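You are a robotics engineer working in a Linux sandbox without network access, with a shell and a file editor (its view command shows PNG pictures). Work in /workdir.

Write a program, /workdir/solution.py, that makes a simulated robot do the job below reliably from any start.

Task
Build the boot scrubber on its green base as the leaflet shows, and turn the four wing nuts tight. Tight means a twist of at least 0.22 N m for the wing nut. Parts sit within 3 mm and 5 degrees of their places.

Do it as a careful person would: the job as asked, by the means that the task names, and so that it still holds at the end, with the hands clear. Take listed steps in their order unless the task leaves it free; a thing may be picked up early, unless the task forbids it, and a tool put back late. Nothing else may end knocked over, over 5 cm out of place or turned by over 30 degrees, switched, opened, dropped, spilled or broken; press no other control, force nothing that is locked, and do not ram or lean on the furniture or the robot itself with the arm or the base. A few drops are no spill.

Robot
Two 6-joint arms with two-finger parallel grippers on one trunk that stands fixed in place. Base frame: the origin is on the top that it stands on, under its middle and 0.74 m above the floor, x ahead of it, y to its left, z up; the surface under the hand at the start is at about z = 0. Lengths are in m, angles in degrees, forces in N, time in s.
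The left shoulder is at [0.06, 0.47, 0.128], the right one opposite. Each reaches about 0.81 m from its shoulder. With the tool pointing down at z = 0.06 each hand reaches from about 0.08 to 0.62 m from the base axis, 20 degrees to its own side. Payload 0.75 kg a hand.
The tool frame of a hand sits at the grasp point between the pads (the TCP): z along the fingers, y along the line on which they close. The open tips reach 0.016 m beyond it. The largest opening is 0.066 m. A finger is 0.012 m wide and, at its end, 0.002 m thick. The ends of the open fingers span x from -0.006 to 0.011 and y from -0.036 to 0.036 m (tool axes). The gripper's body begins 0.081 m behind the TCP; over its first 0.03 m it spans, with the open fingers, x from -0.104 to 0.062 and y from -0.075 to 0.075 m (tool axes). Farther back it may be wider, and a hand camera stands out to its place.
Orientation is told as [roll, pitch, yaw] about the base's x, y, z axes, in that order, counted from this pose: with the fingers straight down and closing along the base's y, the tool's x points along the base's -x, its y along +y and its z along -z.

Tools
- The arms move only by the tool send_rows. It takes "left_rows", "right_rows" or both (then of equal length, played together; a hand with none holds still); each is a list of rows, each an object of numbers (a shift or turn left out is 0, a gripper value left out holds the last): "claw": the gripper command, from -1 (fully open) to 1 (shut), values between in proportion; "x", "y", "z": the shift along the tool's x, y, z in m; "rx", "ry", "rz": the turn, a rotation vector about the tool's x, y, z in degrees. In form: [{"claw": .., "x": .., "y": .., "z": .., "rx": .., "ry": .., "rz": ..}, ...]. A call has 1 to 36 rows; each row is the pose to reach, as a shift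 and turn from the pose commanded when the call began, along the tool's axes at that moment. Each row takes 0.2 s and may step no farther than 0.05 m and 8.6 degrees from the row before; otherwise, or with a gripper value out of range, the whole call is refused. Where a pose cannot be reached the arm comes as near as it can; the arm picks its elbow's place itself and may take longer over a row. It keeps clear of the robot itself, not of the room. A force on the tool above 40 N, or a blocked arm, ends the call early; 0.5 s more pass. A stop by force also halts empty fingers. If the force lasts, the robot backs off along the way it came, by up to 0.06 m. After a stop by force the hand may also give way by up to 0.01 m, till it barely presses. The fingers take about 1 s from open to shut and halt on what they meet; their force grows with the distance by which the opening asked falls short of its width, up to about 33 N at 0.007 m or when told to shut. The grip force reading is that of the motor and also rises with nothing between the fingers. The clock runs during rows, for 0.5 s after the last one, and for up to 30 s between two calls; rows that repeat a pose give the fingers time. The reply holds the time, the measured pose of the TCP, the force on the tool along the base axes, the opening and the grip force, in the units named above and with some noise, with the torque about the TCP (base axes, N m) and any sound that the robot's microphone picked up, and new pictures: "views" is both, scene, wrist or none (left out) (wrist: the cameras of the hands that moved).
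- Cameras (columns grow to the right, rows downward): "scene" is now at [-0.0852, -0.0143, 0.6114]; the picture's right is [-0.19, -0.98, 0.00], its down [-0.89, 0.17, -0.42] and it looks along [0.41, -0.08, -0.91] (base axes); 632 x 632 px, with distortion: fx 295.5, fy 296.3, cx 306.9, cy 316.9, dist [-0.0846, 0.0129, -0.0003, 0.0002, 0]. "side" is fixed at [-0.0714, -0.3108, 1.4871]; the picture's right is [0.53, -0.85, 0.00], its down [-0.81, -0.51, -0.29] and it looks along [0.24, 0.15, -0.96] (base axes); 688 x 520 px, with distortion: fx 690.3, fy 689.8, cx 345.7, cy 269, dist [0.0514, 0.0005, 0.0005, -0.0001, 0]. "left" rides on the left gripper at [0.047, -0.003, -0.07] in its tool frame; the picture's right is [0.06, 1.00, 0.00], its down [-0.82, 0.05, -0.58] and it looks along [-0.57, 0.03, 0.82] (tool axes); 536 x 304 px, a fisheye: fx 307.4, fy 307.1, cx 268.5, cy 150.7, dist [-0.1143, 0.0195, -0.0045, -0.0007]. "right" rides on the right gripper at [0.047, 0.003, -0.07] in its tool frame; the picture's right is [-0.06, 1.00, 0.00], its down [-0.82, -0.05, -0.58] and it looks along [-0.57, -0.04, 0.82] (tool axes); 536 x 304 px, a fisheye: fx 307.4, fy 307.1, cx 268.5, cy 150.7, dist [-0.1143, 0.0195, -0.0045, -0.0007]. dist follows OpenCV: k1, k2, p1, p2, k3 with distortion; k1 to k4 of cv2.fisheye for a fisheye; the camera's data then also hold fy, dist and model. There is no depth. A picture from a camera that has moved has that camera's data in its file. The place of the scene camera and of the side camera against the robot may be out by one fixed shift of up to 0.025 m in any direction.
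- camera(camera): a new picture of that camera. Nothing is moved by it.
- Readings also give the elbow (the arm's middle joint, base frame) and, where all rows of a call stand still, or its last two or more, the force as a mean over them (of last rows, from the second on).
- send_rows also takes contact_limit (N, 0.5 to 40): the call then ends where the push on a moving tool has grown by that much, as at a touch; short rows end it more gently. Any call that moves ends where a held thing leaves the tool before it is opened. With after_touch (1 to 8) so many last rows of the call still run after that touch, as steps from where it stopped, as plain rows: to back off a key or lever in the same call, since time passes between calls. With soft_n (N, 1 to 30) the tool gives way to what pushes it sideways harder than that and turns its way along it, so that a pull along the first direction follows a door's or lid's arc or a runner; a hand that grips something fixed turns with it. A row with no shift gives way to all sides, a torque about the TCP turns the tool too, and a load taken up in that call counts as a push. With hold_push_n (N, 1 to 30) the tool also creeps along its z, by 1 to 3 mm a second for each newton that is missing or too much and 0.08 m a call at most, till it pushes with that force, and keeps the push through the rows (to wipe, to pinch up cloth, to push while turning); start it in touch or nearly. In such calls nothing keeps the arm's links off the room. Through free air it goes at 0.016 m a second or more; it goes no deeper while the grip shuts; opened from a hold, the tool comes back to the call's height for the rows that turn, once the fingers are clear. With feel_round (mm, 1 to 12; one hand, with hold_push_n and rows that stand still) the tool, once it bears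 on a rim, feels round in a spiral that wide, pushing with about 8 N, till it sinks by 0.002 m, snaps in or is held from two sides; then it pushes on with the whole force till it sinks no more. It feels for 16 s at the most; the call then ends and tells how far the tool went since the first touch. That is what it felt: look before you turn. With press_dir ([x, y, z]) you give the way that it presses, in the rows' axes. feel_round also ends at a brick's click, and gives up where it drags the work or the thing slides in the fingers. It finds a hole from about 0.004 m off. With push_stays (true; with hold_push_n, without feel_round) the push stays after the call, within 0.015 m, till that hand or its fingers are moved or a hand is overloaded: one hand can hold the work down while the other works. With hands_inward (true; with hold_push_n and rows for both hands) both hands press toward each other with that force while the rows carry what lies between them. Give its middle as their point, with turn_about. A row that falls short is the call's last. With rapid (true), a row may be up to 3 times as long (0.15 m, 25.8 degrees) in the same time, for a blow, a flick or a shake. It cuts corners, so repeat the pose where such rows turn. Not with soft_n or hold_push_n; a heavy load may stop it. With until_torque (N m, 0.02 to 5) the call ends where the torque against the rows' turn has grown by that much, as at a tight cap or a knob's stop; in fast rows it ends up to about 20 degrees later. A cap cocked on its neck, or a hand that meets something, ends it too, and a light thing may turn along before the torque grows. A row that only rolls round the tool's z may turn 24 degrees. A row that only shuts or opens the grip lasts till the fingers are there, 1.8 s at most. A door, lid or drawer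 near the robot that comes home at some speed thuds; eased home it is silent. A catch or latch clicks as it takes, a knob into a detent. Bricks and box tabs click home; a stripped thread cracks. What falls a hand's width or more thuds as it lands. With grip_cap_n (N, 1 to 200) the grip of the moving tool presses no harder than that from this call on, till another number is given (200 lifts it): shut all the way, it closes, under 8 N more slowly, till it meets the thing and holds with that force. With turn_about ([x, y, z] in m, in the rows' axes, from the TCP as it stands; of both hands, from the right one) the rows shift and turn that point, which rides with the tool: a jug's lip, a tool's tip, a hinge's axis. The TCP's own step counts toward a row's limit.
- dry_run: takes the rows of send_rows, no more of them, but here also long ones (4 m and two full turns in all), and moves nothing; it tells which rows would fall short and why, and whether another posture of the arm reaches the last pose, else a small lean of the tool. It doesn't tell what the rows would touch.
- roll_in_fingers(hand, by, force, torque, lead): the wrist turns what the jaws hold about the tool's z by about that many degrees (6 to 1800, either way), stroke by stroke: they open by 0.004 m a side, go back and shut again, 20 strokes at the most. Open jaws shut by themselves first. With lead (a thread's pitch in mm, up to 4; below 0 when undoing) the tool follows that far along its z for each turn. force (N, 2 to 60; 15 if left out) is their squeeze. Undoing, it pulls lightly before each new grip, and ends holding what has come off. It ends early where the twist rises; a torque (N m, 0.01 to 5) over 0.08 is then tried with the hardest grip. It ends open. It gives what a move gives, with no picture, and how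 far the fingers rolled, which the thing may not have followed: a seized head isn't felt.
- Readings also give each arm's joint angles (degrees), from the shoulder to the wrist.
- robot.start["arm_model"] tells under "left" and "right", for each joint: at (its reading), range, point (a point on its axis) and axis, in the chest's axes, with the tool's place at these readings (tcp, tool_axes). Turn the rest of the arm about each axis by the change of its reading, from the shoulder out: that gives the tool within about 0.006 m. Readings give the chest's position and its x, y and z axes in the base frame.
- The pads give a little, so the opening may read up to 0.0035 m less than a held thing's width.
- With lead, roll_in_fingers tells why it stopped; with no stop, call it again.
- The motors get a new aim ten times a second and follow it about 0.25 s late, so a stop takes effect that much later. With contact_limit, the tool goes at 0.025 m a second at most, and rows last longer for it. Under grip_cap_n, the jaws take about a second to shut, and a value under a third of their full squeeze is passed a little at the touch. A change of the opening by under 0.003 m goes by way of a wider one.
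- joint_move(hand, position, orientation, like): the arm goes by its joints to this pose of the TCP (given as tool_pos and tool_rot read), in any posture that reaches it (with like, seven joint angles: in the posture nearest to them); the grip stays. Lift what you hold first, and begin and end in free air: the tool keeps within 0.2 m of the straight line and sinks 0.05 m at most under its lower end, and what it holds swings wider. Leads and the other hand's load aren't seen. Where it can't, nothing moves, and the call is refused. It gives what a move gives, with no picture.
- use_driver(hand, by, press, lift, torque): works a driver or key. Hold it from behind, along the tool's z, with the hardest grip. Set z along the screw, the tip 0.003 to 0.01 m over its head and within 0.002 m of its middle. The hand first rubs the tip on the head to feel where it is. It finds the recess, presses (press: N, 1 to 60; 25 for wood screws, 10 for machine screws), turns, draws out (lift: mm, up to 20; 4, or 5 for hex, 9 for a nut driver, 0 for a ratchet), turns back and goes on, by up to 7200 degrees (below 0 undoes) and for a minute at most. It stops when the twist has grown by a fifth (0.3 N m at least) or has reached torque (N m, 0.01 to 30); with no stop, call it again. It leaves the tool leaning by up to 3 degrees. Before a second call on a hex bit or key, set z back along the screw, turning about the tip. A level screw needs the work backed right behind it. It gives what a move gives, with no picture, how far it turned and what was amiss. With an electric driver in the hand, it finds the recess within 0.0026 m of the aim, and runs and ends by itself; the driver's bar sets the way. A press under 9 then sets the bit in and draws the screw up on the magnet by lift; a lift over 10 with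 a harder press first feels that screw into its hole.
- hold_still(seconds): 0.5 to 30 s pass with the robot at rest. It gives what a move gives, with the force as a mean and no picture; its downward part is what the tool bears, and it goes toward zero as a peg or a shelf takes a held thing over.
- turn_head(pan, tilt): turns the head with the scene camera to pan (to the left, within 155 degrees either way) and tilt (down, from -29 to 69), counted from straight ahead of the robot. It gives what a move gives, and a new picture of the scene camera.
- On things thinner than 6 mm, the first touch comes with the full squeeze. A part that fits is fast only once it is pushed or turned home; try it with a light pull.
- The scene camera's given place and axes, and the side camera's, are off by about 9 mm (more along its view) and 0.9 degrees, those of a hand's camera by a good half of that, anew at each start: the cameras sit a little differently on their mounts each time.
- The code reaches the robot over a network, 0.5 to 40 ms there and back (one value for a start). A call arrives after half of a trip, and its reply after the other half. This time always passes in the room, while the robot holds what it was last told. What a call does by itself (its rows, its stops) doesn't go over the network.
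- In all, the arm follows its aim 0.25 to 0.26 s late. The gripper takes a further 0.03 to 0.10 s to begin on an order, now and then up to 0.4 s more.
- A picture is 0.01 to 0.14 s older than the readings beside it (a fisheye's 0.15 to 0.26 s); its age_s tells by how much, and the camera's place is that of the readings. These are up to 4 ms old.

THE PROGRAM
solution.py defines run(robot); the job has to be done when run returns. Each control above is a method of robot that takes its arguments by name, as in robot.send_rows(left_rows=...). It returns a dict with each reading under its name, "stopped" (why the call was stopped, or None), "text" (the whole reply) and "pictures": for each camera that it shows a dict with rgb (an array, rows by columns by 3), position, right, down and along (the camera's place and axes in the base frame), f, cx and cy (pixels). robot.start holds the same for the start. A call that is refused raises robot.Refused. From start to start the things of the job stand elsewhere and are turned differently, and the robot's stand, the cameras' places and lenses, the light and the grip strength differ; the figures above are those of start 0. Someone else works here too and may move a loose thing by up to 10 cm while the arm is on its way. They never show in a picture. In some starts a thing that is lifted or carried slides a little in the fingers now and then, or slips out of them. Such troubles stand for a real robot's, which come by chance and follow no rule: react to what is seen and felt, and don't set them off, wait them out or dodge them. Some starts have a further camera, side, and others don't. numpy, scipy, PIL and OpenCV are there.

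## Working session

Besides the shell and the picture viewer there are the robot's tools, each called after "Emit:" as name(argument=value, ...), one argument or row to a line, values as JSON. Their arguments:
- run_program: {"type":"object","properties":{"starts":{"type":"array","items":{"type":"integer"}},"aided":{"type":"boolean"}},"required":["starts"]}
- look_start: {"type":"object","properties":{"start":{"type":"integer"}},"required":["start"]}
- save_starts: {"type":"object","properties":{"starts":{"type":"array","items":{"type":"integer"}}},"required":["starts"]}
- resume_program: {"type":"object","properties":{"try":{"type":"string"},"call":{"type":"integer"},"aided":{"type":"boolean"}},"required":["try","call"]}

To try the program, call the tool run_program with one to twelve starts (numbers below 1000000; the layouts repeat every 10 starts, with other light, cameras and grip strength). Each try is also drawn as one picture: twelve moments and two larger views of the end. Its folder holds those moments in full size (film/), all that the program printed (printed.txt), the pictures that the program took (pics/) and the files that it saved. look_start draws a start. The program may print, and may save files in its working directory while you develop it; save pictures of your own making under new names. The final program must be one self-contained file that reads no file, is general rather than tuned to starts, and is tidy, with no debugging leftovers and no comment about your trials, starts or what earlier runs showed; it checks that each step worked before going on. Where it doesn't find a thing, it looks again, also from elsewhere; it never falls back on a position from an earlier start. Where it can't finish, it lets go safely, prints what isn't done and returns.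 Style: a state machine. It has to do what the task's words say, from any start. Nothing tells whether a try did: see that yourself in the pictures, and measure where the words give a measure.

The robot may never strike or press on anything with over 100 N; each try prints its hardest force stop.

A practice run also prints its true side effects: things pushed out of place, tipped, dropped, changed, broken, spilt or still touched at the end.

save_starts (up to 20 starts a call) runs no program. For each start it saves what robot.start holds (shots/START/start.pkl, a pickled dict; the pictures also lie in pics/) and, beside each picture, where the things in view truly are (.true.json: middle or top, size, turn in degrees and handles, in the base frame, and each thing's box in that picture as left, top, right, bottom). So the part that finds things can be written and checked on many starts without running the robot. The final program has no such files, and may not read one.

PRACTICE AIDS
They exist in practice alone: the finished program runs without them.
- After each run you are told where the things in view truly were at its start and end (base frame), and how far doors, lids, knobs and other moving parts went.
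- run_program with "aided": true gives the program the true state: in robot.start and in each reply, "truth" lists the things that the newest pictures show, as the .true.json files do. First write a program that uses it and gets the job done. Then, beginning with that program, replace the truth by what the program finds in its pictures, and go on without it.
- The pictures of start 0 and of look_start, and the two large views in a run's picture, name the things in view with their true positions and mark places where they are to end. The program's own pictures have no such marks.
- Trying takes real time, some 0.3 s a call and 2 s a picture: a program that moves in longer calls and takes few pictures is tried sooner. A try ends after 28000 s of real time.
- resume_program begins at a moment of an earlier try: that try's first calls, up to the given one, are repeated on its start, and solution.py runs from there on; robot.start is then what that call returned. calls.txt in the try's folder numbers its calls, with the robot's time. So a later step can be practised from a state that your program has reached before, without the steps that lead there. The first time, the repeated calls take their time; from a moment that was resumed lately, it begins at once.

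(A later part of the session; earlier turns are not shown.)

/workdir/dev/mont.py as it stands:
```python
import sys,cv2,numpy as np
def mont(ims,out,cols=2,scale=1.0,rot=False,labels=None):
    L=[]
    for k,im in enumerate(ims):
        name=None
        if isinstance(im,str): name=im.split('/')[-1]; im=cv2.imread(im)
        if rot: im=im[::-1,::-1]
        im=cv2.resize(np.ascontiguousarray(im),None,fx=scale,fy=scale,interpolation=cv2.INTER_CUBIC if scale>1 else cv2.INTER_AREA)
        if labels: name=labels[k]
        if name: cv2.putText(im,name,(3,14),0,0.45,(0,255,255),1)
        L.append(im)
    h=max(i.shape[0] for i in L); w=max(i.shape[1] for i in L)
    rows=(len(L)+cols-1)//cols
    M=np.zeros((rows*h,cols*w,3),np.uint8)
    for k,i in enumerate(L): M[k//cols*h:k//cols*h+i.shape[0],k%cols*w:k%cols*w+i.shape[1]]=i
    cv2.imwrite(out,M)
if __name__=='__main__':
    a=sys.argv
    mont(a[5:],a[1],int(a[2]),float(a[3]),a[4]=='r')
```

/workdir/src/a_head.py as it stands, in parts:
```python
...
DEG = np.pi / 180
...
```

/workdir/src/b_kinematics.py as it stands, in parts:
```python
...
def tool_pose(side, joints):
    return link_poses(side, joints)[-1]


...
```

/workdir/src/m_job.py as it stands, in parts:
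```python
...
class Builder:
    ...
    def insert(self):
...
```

```bash
cd /workdir/runs/015_start0; grep -v "glide\|^\[[0-9 c]*\]    fit.*measure_held.jpg [0-9/]* |" log.txt | cut -c1-200 | tail -62; tail -22 log.txt | grep glide | cut -c1-140; ls d5[89]* d6*
```

```text
[509 1115 c2] == align
[511 1115 c3]    fit d511_8_measure_held.jpg 62/69 21/29 21/26 121/152 | -0.0 -0.2 -0.2 0.0 -0.1 -0.0 | 0.4 -0.0 -0.5 -0.1 -3.3 0.0 | 0.2 -0.0 0.1 0.0 -0.0 -0.0
[511 1115 c3]   held 0.85 True from target [  0.1   0.5 108.7   1.7  -2.7   0.3] in hand [-1.2 -0.4 -1.2 -1.8  2.9 -0. ]
[511 1115 c3] == insert
[517 1122 c3]    fit d517_0_measure_held.jpg 60/69 22/25 21/25 106/147 | -0.1 -0.3 -0.1 0.0 -0.0 -0.0 | -0.0 0.2 0.3 -0.1 0.1 0.0 | 0.1 0.0 0.0 0.0 0.0 -0.0
[517 1122 c3]   held 0.83 True from target [ 0.3  0.  88.3  0.2 -0.1  0. ] in hand [-1.3 -0.5 -1.  -1.7  2.8 -0. ]
[517 1122 c3] == lower
[521 1135 c3] == verify
[523 1135 c3]    fit d523_1_verify.jpg 9/10 21/28 23/23 107/143 | -0.4 0.1 -1.4 0.1 -0.1 -0.0 | -0.2 0.1 0.1 -0.0 -0.0 -0.0 | 0.8 -0.1 -0.3 0.1 0.1 -0.0
[523 1135 c3] == choose
[523 1135 c3] == inspect right side brush seat 1 tilt 0 [316. -37.]
[525 1140 c3]    fit d525_2_pinpoint.jpg 97/109 | -0.4 -0.1 0.8 0.0 0.1 0.5
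[525 1140 c3] == grasp right side brush seat 1 tilt 0 [316. -37.]
[527 1144 c3]    agree 0.93 grasp
[533 1155 c3] == bring
[536 1166 c4] == align
[538 1166 c4]    fit d538_4_measure_held.jpg 123/132 90/94 81/85 76/85 | -0.5 0.9 0.3 0.1 -0.0 -0.1 | -1.2 -0.1 0.2 -0.1 3.0 0.2 | 0.1 0.2 -0.2 -0.0 0.0 0.0
[538 1166 c4]   held 0.93 True from target [-0.5 -1.7 69.7 -0.2  3.1  0.1] in hand [0.8 0.7 2.6 0.  2.9 0.1]
[538 1166 c4] == insert
[547 1176 c4]    fit d547_6_measure_held.jpg 124/131 61/65 76/81 71/74 | -0.1 0.9 0.6 0.1 -0.0 -0.1 | 0.5 -0.8 -0.3 -0.2 -0.0 0.1 | 0.1 0.2 -0.1 -0.0 0.0 0.0
[547 1176 c4]   held 0.93 True from target [ 0.1  0.1 54.4  0.3 -0.1  0.1] in hand [0.5 0.8 2.9 0.1 2.9 0.1]
[547 1176 c4] == lower
[551 1187 c4] == verify
[553 1187 c4]    fit d553_7_verify.jpg 132/144 83/93 72/78 73/77 | 0.0 -0.7 -1.0 -0.8 0.1 0.0 | 0.8 0.2 0.4 -0.0 0.0 -0.1 | 0.2 0.0 -0.3 0.1 0.0 0.1
[553 1187 c4] == choose
[553 1187 c4] == inspect right side brush seat 0 tilt 0 [ 315. -261.]
[555 1192 c4]    fit d555_8_pinpoint.jpg 142/151 | 0.3 0.2 1.2 -0.3 0.0 -0.5
[555 1192 c5] == grasp right side brush seat 0 tilt 0 [ 315. -261.]
[558 1204 c5]    agree 0.87 grasp
[565 1217 c5] == bring
[569 1232 c5] == align
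[571 1232 c5]    fit d571_0_measure_held.jpg 109/130 46/48 47/52 65/70 | 0.8 0.4 0.5 -0.0 0.1 -0.1 | 0.9 0.0 0.4 -0.3 0.4 0.3 | 0.0 0.0 0.0 0.0 0.0 -0.0
[571 1232 c5]   held 0.84 True from target [-2.4 -0.8 72.2  0.2  0.5 -0.2] in hand [ 0.6 -0.3  3.  -0.3 -0.5  0.2]
[571 1232 c5] == insert
[580 1242 c5]    fit d580_2_measure_held.jpg 108/128 45/45 47/54 53/58 | 1.1 0.4 0.3 -0.0 0.1 -0.1 | -0.8 -0.3 -0.5 -0.2 -1.6 0.1 | 0.0 -0.0 -0.0 0.0 0.0 -0.0
[580 1242 c5]   held 0.84 True from target [ 0.8 -1.3 57.3  0.4 -1.6 -0.6] in hand [ 0.3 -0.6  1.1 -0.5  0.9  0.2]
[584 1252 c5]    fit d584_4_measure_held.jpg 110/127 53/53 47/54 50/52 | 0.9 0.4 0.5 -0.0 0.1 -0.1 | -0.9 -0.4 -0.4 -0.0 -0.7 0.1 | 0.0 -0.0 -0.0 0.0 0.0 -0.0
[584 1252 c5]   held 0.85 True from target [ 0.5 -0.3 51.9  0.1 -0.5 -0.2] in hand [ 0.1 -0.7  0.7 -0.6  1.5  0.1]
[584 1252 c5] == lower
[588 1261 c5] == verify
[590 1261 c5]    fit d590_5_verify.jpg 109/144 55/59 59/59 45/46 | -0.5 -0.5 0.2 -0.1 -0.2 -0.1 | 0.4 -0.6 0.3 0.2 0.1 -0.1 | -0.3 0.0 -0.3 0.0 -0.1 -0.0
[590 1261 c5] == choose
[590 1261 c5] == inspect right cover strip seat 0 tilt 0 [ 315. -261.]
[592 1266 c6]    fit d592_6_pinpoint.jpg 68/157 | 1.1 0.6 0.3 -0.0 -0.0 0.2
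[592 1266 c6]    fit d592_7_pinpoint.jpg 124/170 | 0.7 -0.2 0.5 -0.0 -0.1 0.1
[592 1266 c6] == grasp right cover strip seat 0 tilt 0 [ 315. -261.]
[594 1269 c6]    agree 0.86 grasp
[601 1282 c6] == bring
[604 1291 c6] == align
[606 1291 c6]    fit d606_9_measure_held.jpg 69/147 0/0 43/78 18/20 | -0.0 -0.2 -0.9 0.0 -0.1 0.0 | 5.4 0.2 -2.4 0.1 -0.1 -1.1 | -0.0 -0.2 -0.0 0.0 0.0 -0.0
[606 1291 c6]   held 0.49 True from target [ -0.4 -13.3  35.4  -1.8  -0.3   1.1] in hand [ 5.6 -0.1 -2.8  0.1  0.1 -1.1]
[606 1291 c6] == insert
[615 1307 c6]    fit d615_1_measure_held.jpg 3/151 0/0 71/80 8/10 | 0.0 0.1 0.8 -0.1 0.0 -0.0 | -1.6 -0.0 3.2 -0.4 -2.6 0.0 | -0.1 0.3 0.0 -0.1 -0.0 -0.0
[615 1307 c6]   held 0.32 True from target [ 7.4 -4.5 13.4  0.1 -3.7  0.3] in hand [ 4.  -0.2  1.2 -0.3  2.6 -1. ]
[619 1317 c7]    fit d619_3_measure_held.jpg 6/154 0/0 72/78 8/12 | -0.1 -0.1 -0.0 -0.0 -0.0 0.0 | -0.1 0.1 0.9 -0.3 -2.6 -0.0 | -0.0 -0.0 -0.0 -0.0 -0.0 -0.0
[619 1317 c7]   held 0.33 True from target [ 6.  -5.6 12.6 -0.1 -3.5  0.4] in hand [ 3.6 -0.2  2.1 -0.6  5.3 -1.1]
[620 1320 c7] == align
[622 1320 c7]    fit d622_5_measure_held.jpg 6/153 0/0 19/80 17/20 | -0.1 -0.1 -0.4 0.0 0.0 -0.0 | -1.8 0.1 -2.1 0.0 1.7 -0.0 | -0.1 -0.1 -0.0 0.0 -0.0 0.0
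[622 1320 c7]   held 0.11 True from target [ 4.8 -7.2 31.6 -1.   1.6  0.9] in hand [ 1.7 -0.2 -0.3 -0.6  3.6 -1.1]
[622 1320 c7] SETBACK the held part was not seen
[622 1320 c7] == recover
[622 1320 c7] real 614
[607 1293 c6]      glide r z 143.0 err [ 1.8 -9.2 -2.  -1.7 -0.1  0.7] F [0.8, -10.5, 3.5] o 28.2 
[608 1296 c6]      glide r z 141.0 err [ 2.9 -6.3 -1.  -1.1 -0.4  0.6] F [-1.5, -12.0, 0.7] o 28.5 
[609 1298 c6]      glide r z 139.0 err [ 3.3 -6.   0.8 -1.  -0.5  0.6] F [0.4, -12.0, 2.3] o 28.5 
[610 1300 c6]      glide r z 139.0 err [ 4.4 -4.8 -1.4 -0.8 -0.6  0.6] F [3.4, -10.6, 5.0] o 28.8 
[611 1302 c6]      glide r z 139.0 err [ 2.  -5.9  1.1 -0.9 -0.3 -0. ] F [3.7, -8.7, -2.5] o 28.8 
[612 1304 c6]      glide r z 139.0 err [ 3.  -4.8  0.8 -0.6 -0.5  0.1] F [-0.6, -12.7, 0.8] o 29.1 
[613 1307 c6]      glide r z 131.0 err [ 5.  -3.6  4.5 -0.3 -1.1  0.4] F [1.3, -10.1, 9.8] o 29.1 
[617 1317 c6]      glide r z 133.8 err [ 5.2 -4.5  1.7 -0.5 -0.9  0.4] F [2.3, -11.6, 7.0] o 29.1 
[620 1320 c7]      glide r z 153.4 err [ 2.5 -6.1 -1.8 -1.1 -0.3  0.9] F [-3.2, -11.3, -2.7] o 28.8 
d580_1_measure_held.jpg
d580_2_measure_held.jpg
d584_3_measure_held.jpg
d584_4_measure_held.jpg
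d590_5_verify.jpg
d592_6_pinpoint.jpg
d592_7_pinpoint.jpg
d606_8_measure_held.jpg
d606_9_measure_held.jpg
d615_0_measure_held.jpg
d615_1_measure_held.jpg
d619_2_measure_held.jpg
d619_3_measure_held.jpg
d622_4_measure_held.jpg
d622_5_measure_held.jpg
```

```bash
cd /workdir/runs/015_start0; python3 ../../dev/mont.py /workdir/v/a.jpg 1 1 3 d592_7_pinpoint.jpg d606_9_measure_held.jpg d615_1_measure_held.jpg; grep -A14 "== grasp right cover" log.txt | cut -c1-150; ls pics | tail -22
```

```text
[592 1266 c6] == grasp right cover strip seat 0 tilt 0 [ 315. -261.]
[594 1269 c6]    agree 0.86 grasp
[595 1271 c6]      glide r z 71.0 err [0.8 0.3 1.  0.2 0.2 0. ] F [0.7, 0.9, 1.5] o 40.0 
[596 1274 c6]      glide r z 36.0 err [-0.9 -0.2  1.6 -0.  -0.1 -0.1] F [1.1, -0.2, 0.5] o 40.0 
[597 1276 c6]      glide r z 31.0 err [-0.1 -0.8 -1.9 -0.  -0.1 -0.2] F [1.3, 0.7, 1.5] o 40.0 
[598 1277 c6]      glide r z 31.0 err [ 0.  -1.1  0.2  0.   0.4 -0.2] F [-1.7, -0.5, -3.1] o 40.0 
[599 1278 c6]      glide r z 31.0 err [ 0.4 -0.6  0.6 -0.  -0.1 -0.3] F [2.9, -1.7, -0.9] o 40.0 
[601 1282 c6]      glide r z 96.0 err [ 1.8 -3.8  0.1 -0.8 -0.3  0.9] F [0.6, -3.9, -6.1] o 27.2 
[601 1282 c6] == bring
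[603 1288 c6]      glide r z 155.0 err [  5.2 -12.2  -0.9  -1.7  -0.4   0. ] F [2.5, -9.1, 3.2] o 27.2 
[604 1291 c6] == align
[606 1291 c6]    fit d606_8_measure_held.jpg 18/20 | -0.6 0.1 0.1 -0.0 -0.1 -0.1
[606 1291 c6]    fit d606_9_measure_held.jpg 69/147 0/0 43/78 18/20 | -0.0 -0.2 -0.9 0.0 -0.1 0.0 | 5.4 0.2 -2.4 0.1 -0.1 -1.1 | -0.0 -0.2 -0.0 0.0 0.
[606 1291 c6]   held 0.49 True from target [ -0.4 -13.3  35.4  -1.8  -0.3   1.1] in hand [ 5.6 -0.1 -2.8  0.1  0.1 -1.1]
[606 1291 c6] == insert
647_left.json
647_left.png
649_right.json
649_right.png
651_right.json
651_right.png
663_right.json
663_right.png
664_left.json
664_left.png
672_right.json
672_right.png
673_left.json
673_left.png
676_right.json
676_right.png
677_left.json
677_left.png
679_right.json
679_right.png
680_left.json
680_left.png
```

View /workdir/v/a.jpg

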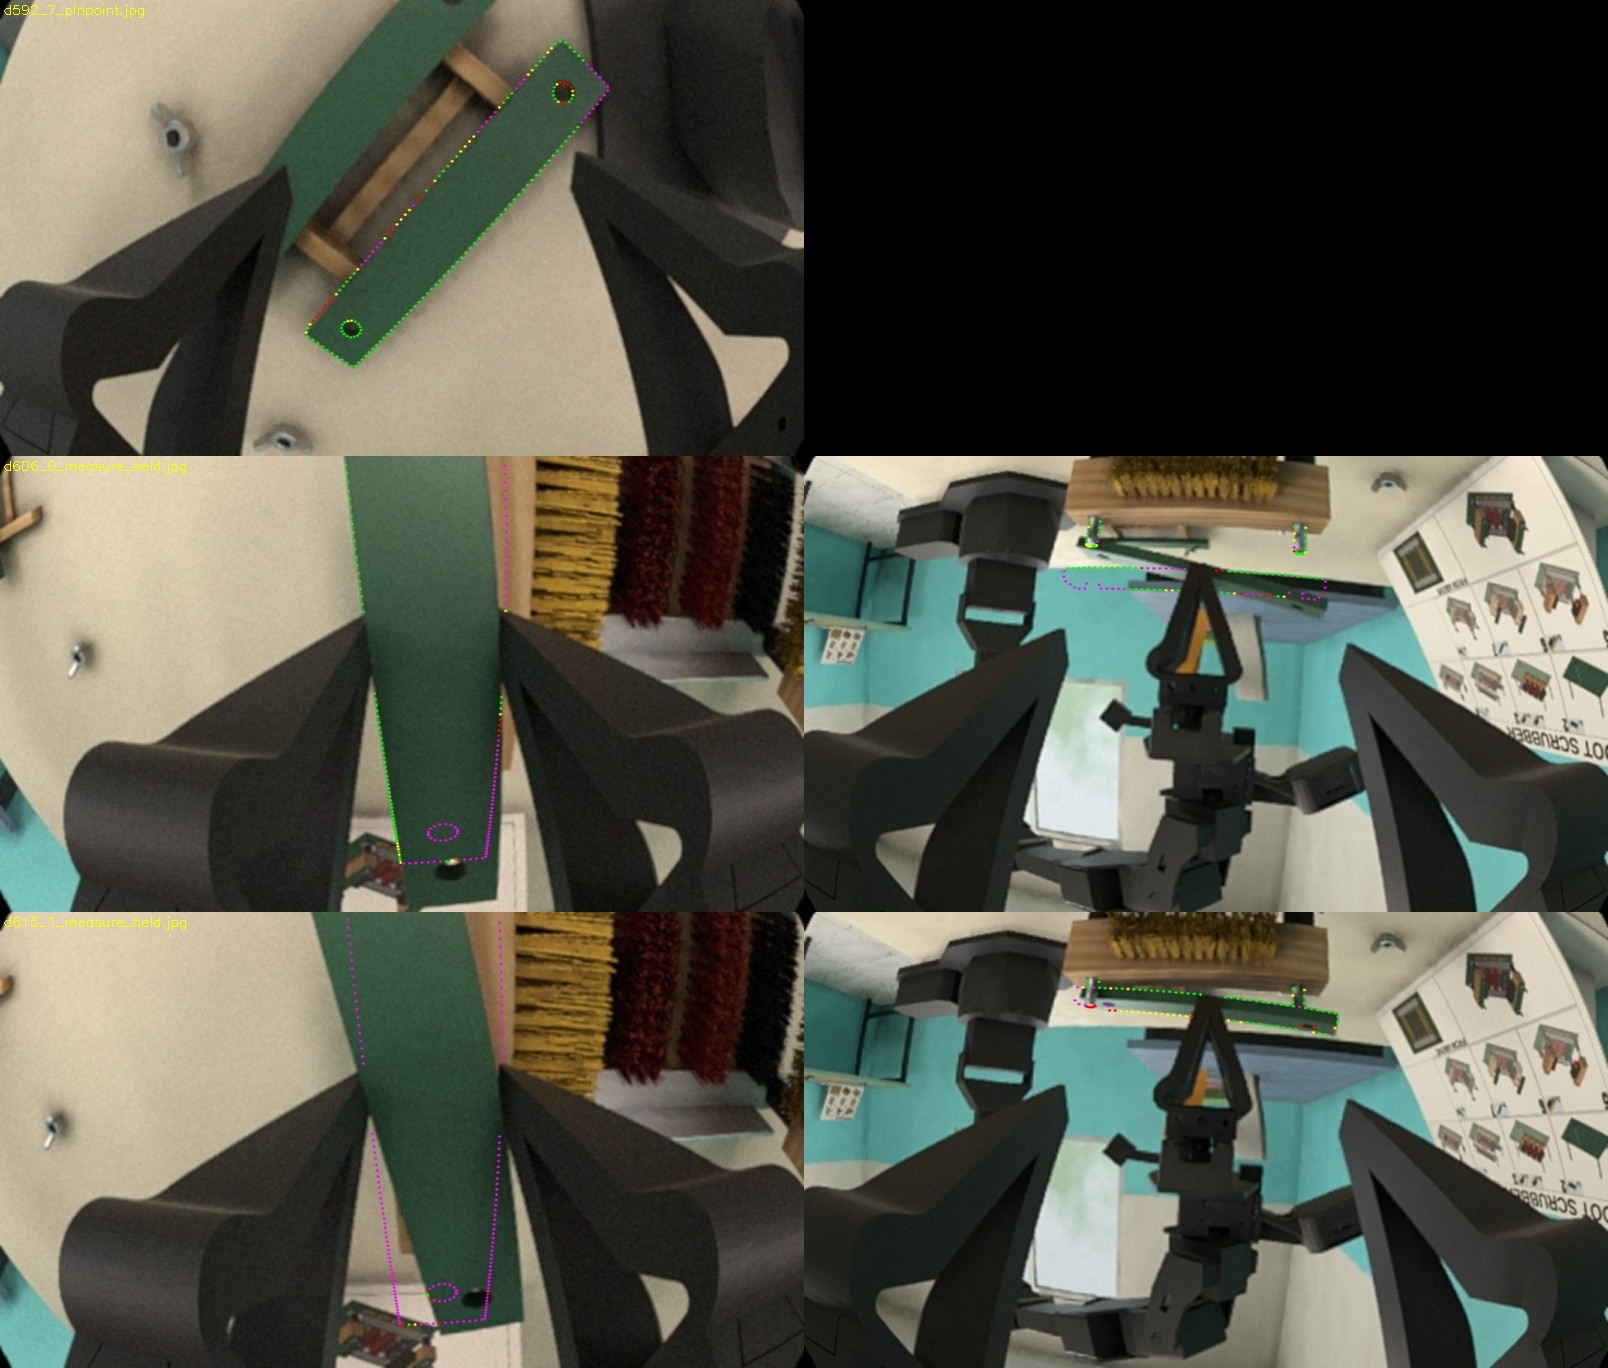

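```bash
cd /workdir/runs/015_start0; python3 ../../dev/mont.py /workdir/v/a.jpg 2 1.4 3 pics/651_right.png pics/663_right.png pics/664_left.png pics/680_left.png; cd ../../dev; python3 - <<'E'
from lib import *
M=pickle.load(open('../runs/015_start0/moves.pkl','rb'))
for m in M:
    side,before,aims,t,reading,load,stopped,free,last,trim,o=m
    if 1268<t<1296: print(side,'%.0f'%t,len(aims),'aim',(aims[-1]/DEG).round(1),'lag',((aims[-1]-reading)/DEG).round(2),tool_pose(side,reading)[:3,3].round(3))
E
```

```text
right 1269 13 aim [-26.6 -26.5 143.4  -0.2  63.2 -21.6] lag [-0.1  -0.39 -0.11  0.06 -0.03  0.56] [ 0.226 -0.554  0.086]
right 1271 5 aim [-26.5 -24.2 145.4  -0.7  59.3 -21.5] lag [-0.07 -0.26  0.24 -0.3  -0.37  0.45] [ 0.227 -0.554  0.071]
right 1274 12 aim [-26.6 -18.7 149.5  -0.7  49.5 -21.7] lag [ 0.14  0.3   0.11 -0.32 -0.61  0.41] [ 0.225 -0.554  0.037]
right 1276 6 aim [-26.5 -17.5 150.   -0.8  47.8 -21.5] lag [ 0.22 -0.26 -0.07 -0.34  0.18  0.58] [ 0.226 -0.555  0.029]
right 1277 4 aim [-26.4 -18.1 148.9  -0.8  48.5 -21.4] lag [ 0.24 -0.86 -0.65 -0.11 -0.16  0.36] [ 0.226 -0.555  0.031]
right 1278 3 aim [-26.3 -18.3 149.9  -0.3  48.1 -22. ] lag [ 0.32 -0.67  0.12  0.09 -0.23 -0.13] [ 0.226 -0.555  0.031]
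right 1279 1 aim [-26.3 -18.3 149.9  -0.3  48.1 -22. ] lag [ 0.35 -0.65  0.08  0.09 -0.21 -0.  ] [ 0.226 -0.555  0.031]
right 1282 11 aim [-26.3 -27.7 141.2  -0.5  65.5 -21.8] lag [ 0.48 -0.89 -0.76  0.58  0.66  0.97] [ 0.228 -0.558  0.096]
right 1286 18 aim [ 39.5  -3.9 105.7  -0.5  77.9  43.4] lag [ 1.7  -0.36 -1.5   1.61 -0.48  1.35] [ 0.322 -0.276  0.161]
right 1288 6 aim [ 39.8  -3.5 108.1  -0.2  75.5  43.7] lag [ 1.96 -0.21 -0.29  2.03 -0.75  1.6 ] [ 0.323 -0.275  0.153]
left 1291 13 aim [-52.4  24.8  73.4 -50.9  45.6  64.7] lag [ 0.28 -0.54 -0.23 -0.3  -0.38  0.38] [ 0.336 -0.076  0.215]
right 1293 8 aim [ 39.3  -2.  108.7   0.3  73.1  44.3] lag [ 1.59 -0.19 -0.65  2.18 -1.01  1.87] [ 0.325 -0.272  0.14 ]
right 1296 10 aim [ 39.6  -1.9 107.9   0.6  72.4  44.4] lag [ 1.76 -0.23 -1.38  2.16 -0.98  1.88] [ 0.326 -0.269  0.139]
```

View /workdir/v/a.jpg

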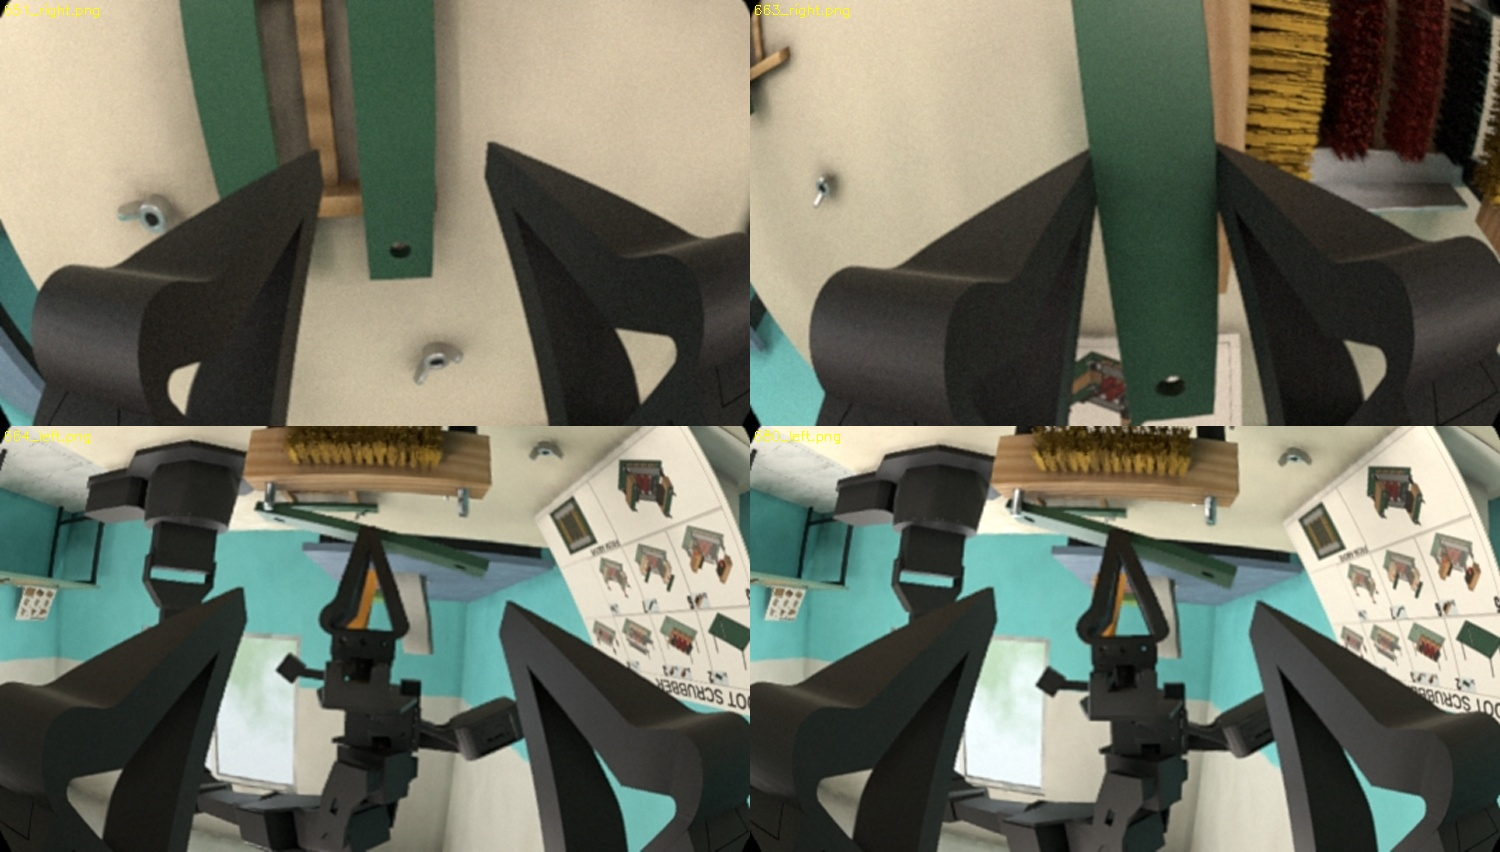

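```bash
cd /workdir/runs/015_start0; ls film; python3 - <<'E'
import cv2,numpy as np
a=cv2.imread('pics/649_right.png'); b=cv2.imread('pics/664_left.png')[0:170,40:300][::-1,::-1]
g=lambda im:(255*(im/255.)**0.5).astype(np.uint8)
a=cv2.resize(g(a),None,fx=1.5,fy=1.5,interpolation=cv2.INTER_CUBIC); b=cv2.resize(g(b),None,fx=3,fy=3,interpolation=cv2.INTER_CUBIC)
c=cv2.imread('/workdir/shots/0/pics/000_scene.png') 
import glob; print(glob.glob('/workdir/shots/0/*/*'))
c=cv2.resize(g(c[200:440,400:632]),None,fx=3,fy=3,interpolation=cv2.INTER_CUBIC)
import sys; sys.path.insert(0,'/workdir/dev'); from mont import mont
mont([a,b,c],'/workdir/v/a.jpg',2)
E
```

```text
00_571s.png
01_603s.png
02_673s.png
03_709s.png
04_787s.png
05_829s.png
06_927s.png
07_982s.png
08_1090s.png
09_1148s.png
10_1276s.png
11_1320s.png
['/workdir/shots/0/pics/000_scene.png', '/workdir/shots/0/pics/000_left.json', '/workdir/shots/0/pics/000_left.png', '/workdir/shots/0/pics/000_side.true.json', '/workdir/shots/0/pics/000_scene.json', '/workdir/shots/0/pics/000_scene.true.json', '/workdir/shots/0/pics/000_right.true.json', '/workdir/shots/0/pics/000_right.png', '/workdir/shots/0/pics/000_left.true.json', '/workdir/shots/0/pics/000_side.json', '/workdir/shots/0/pics/000_right.json', '/workdir/shots/0/pics/000_side.png']
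```

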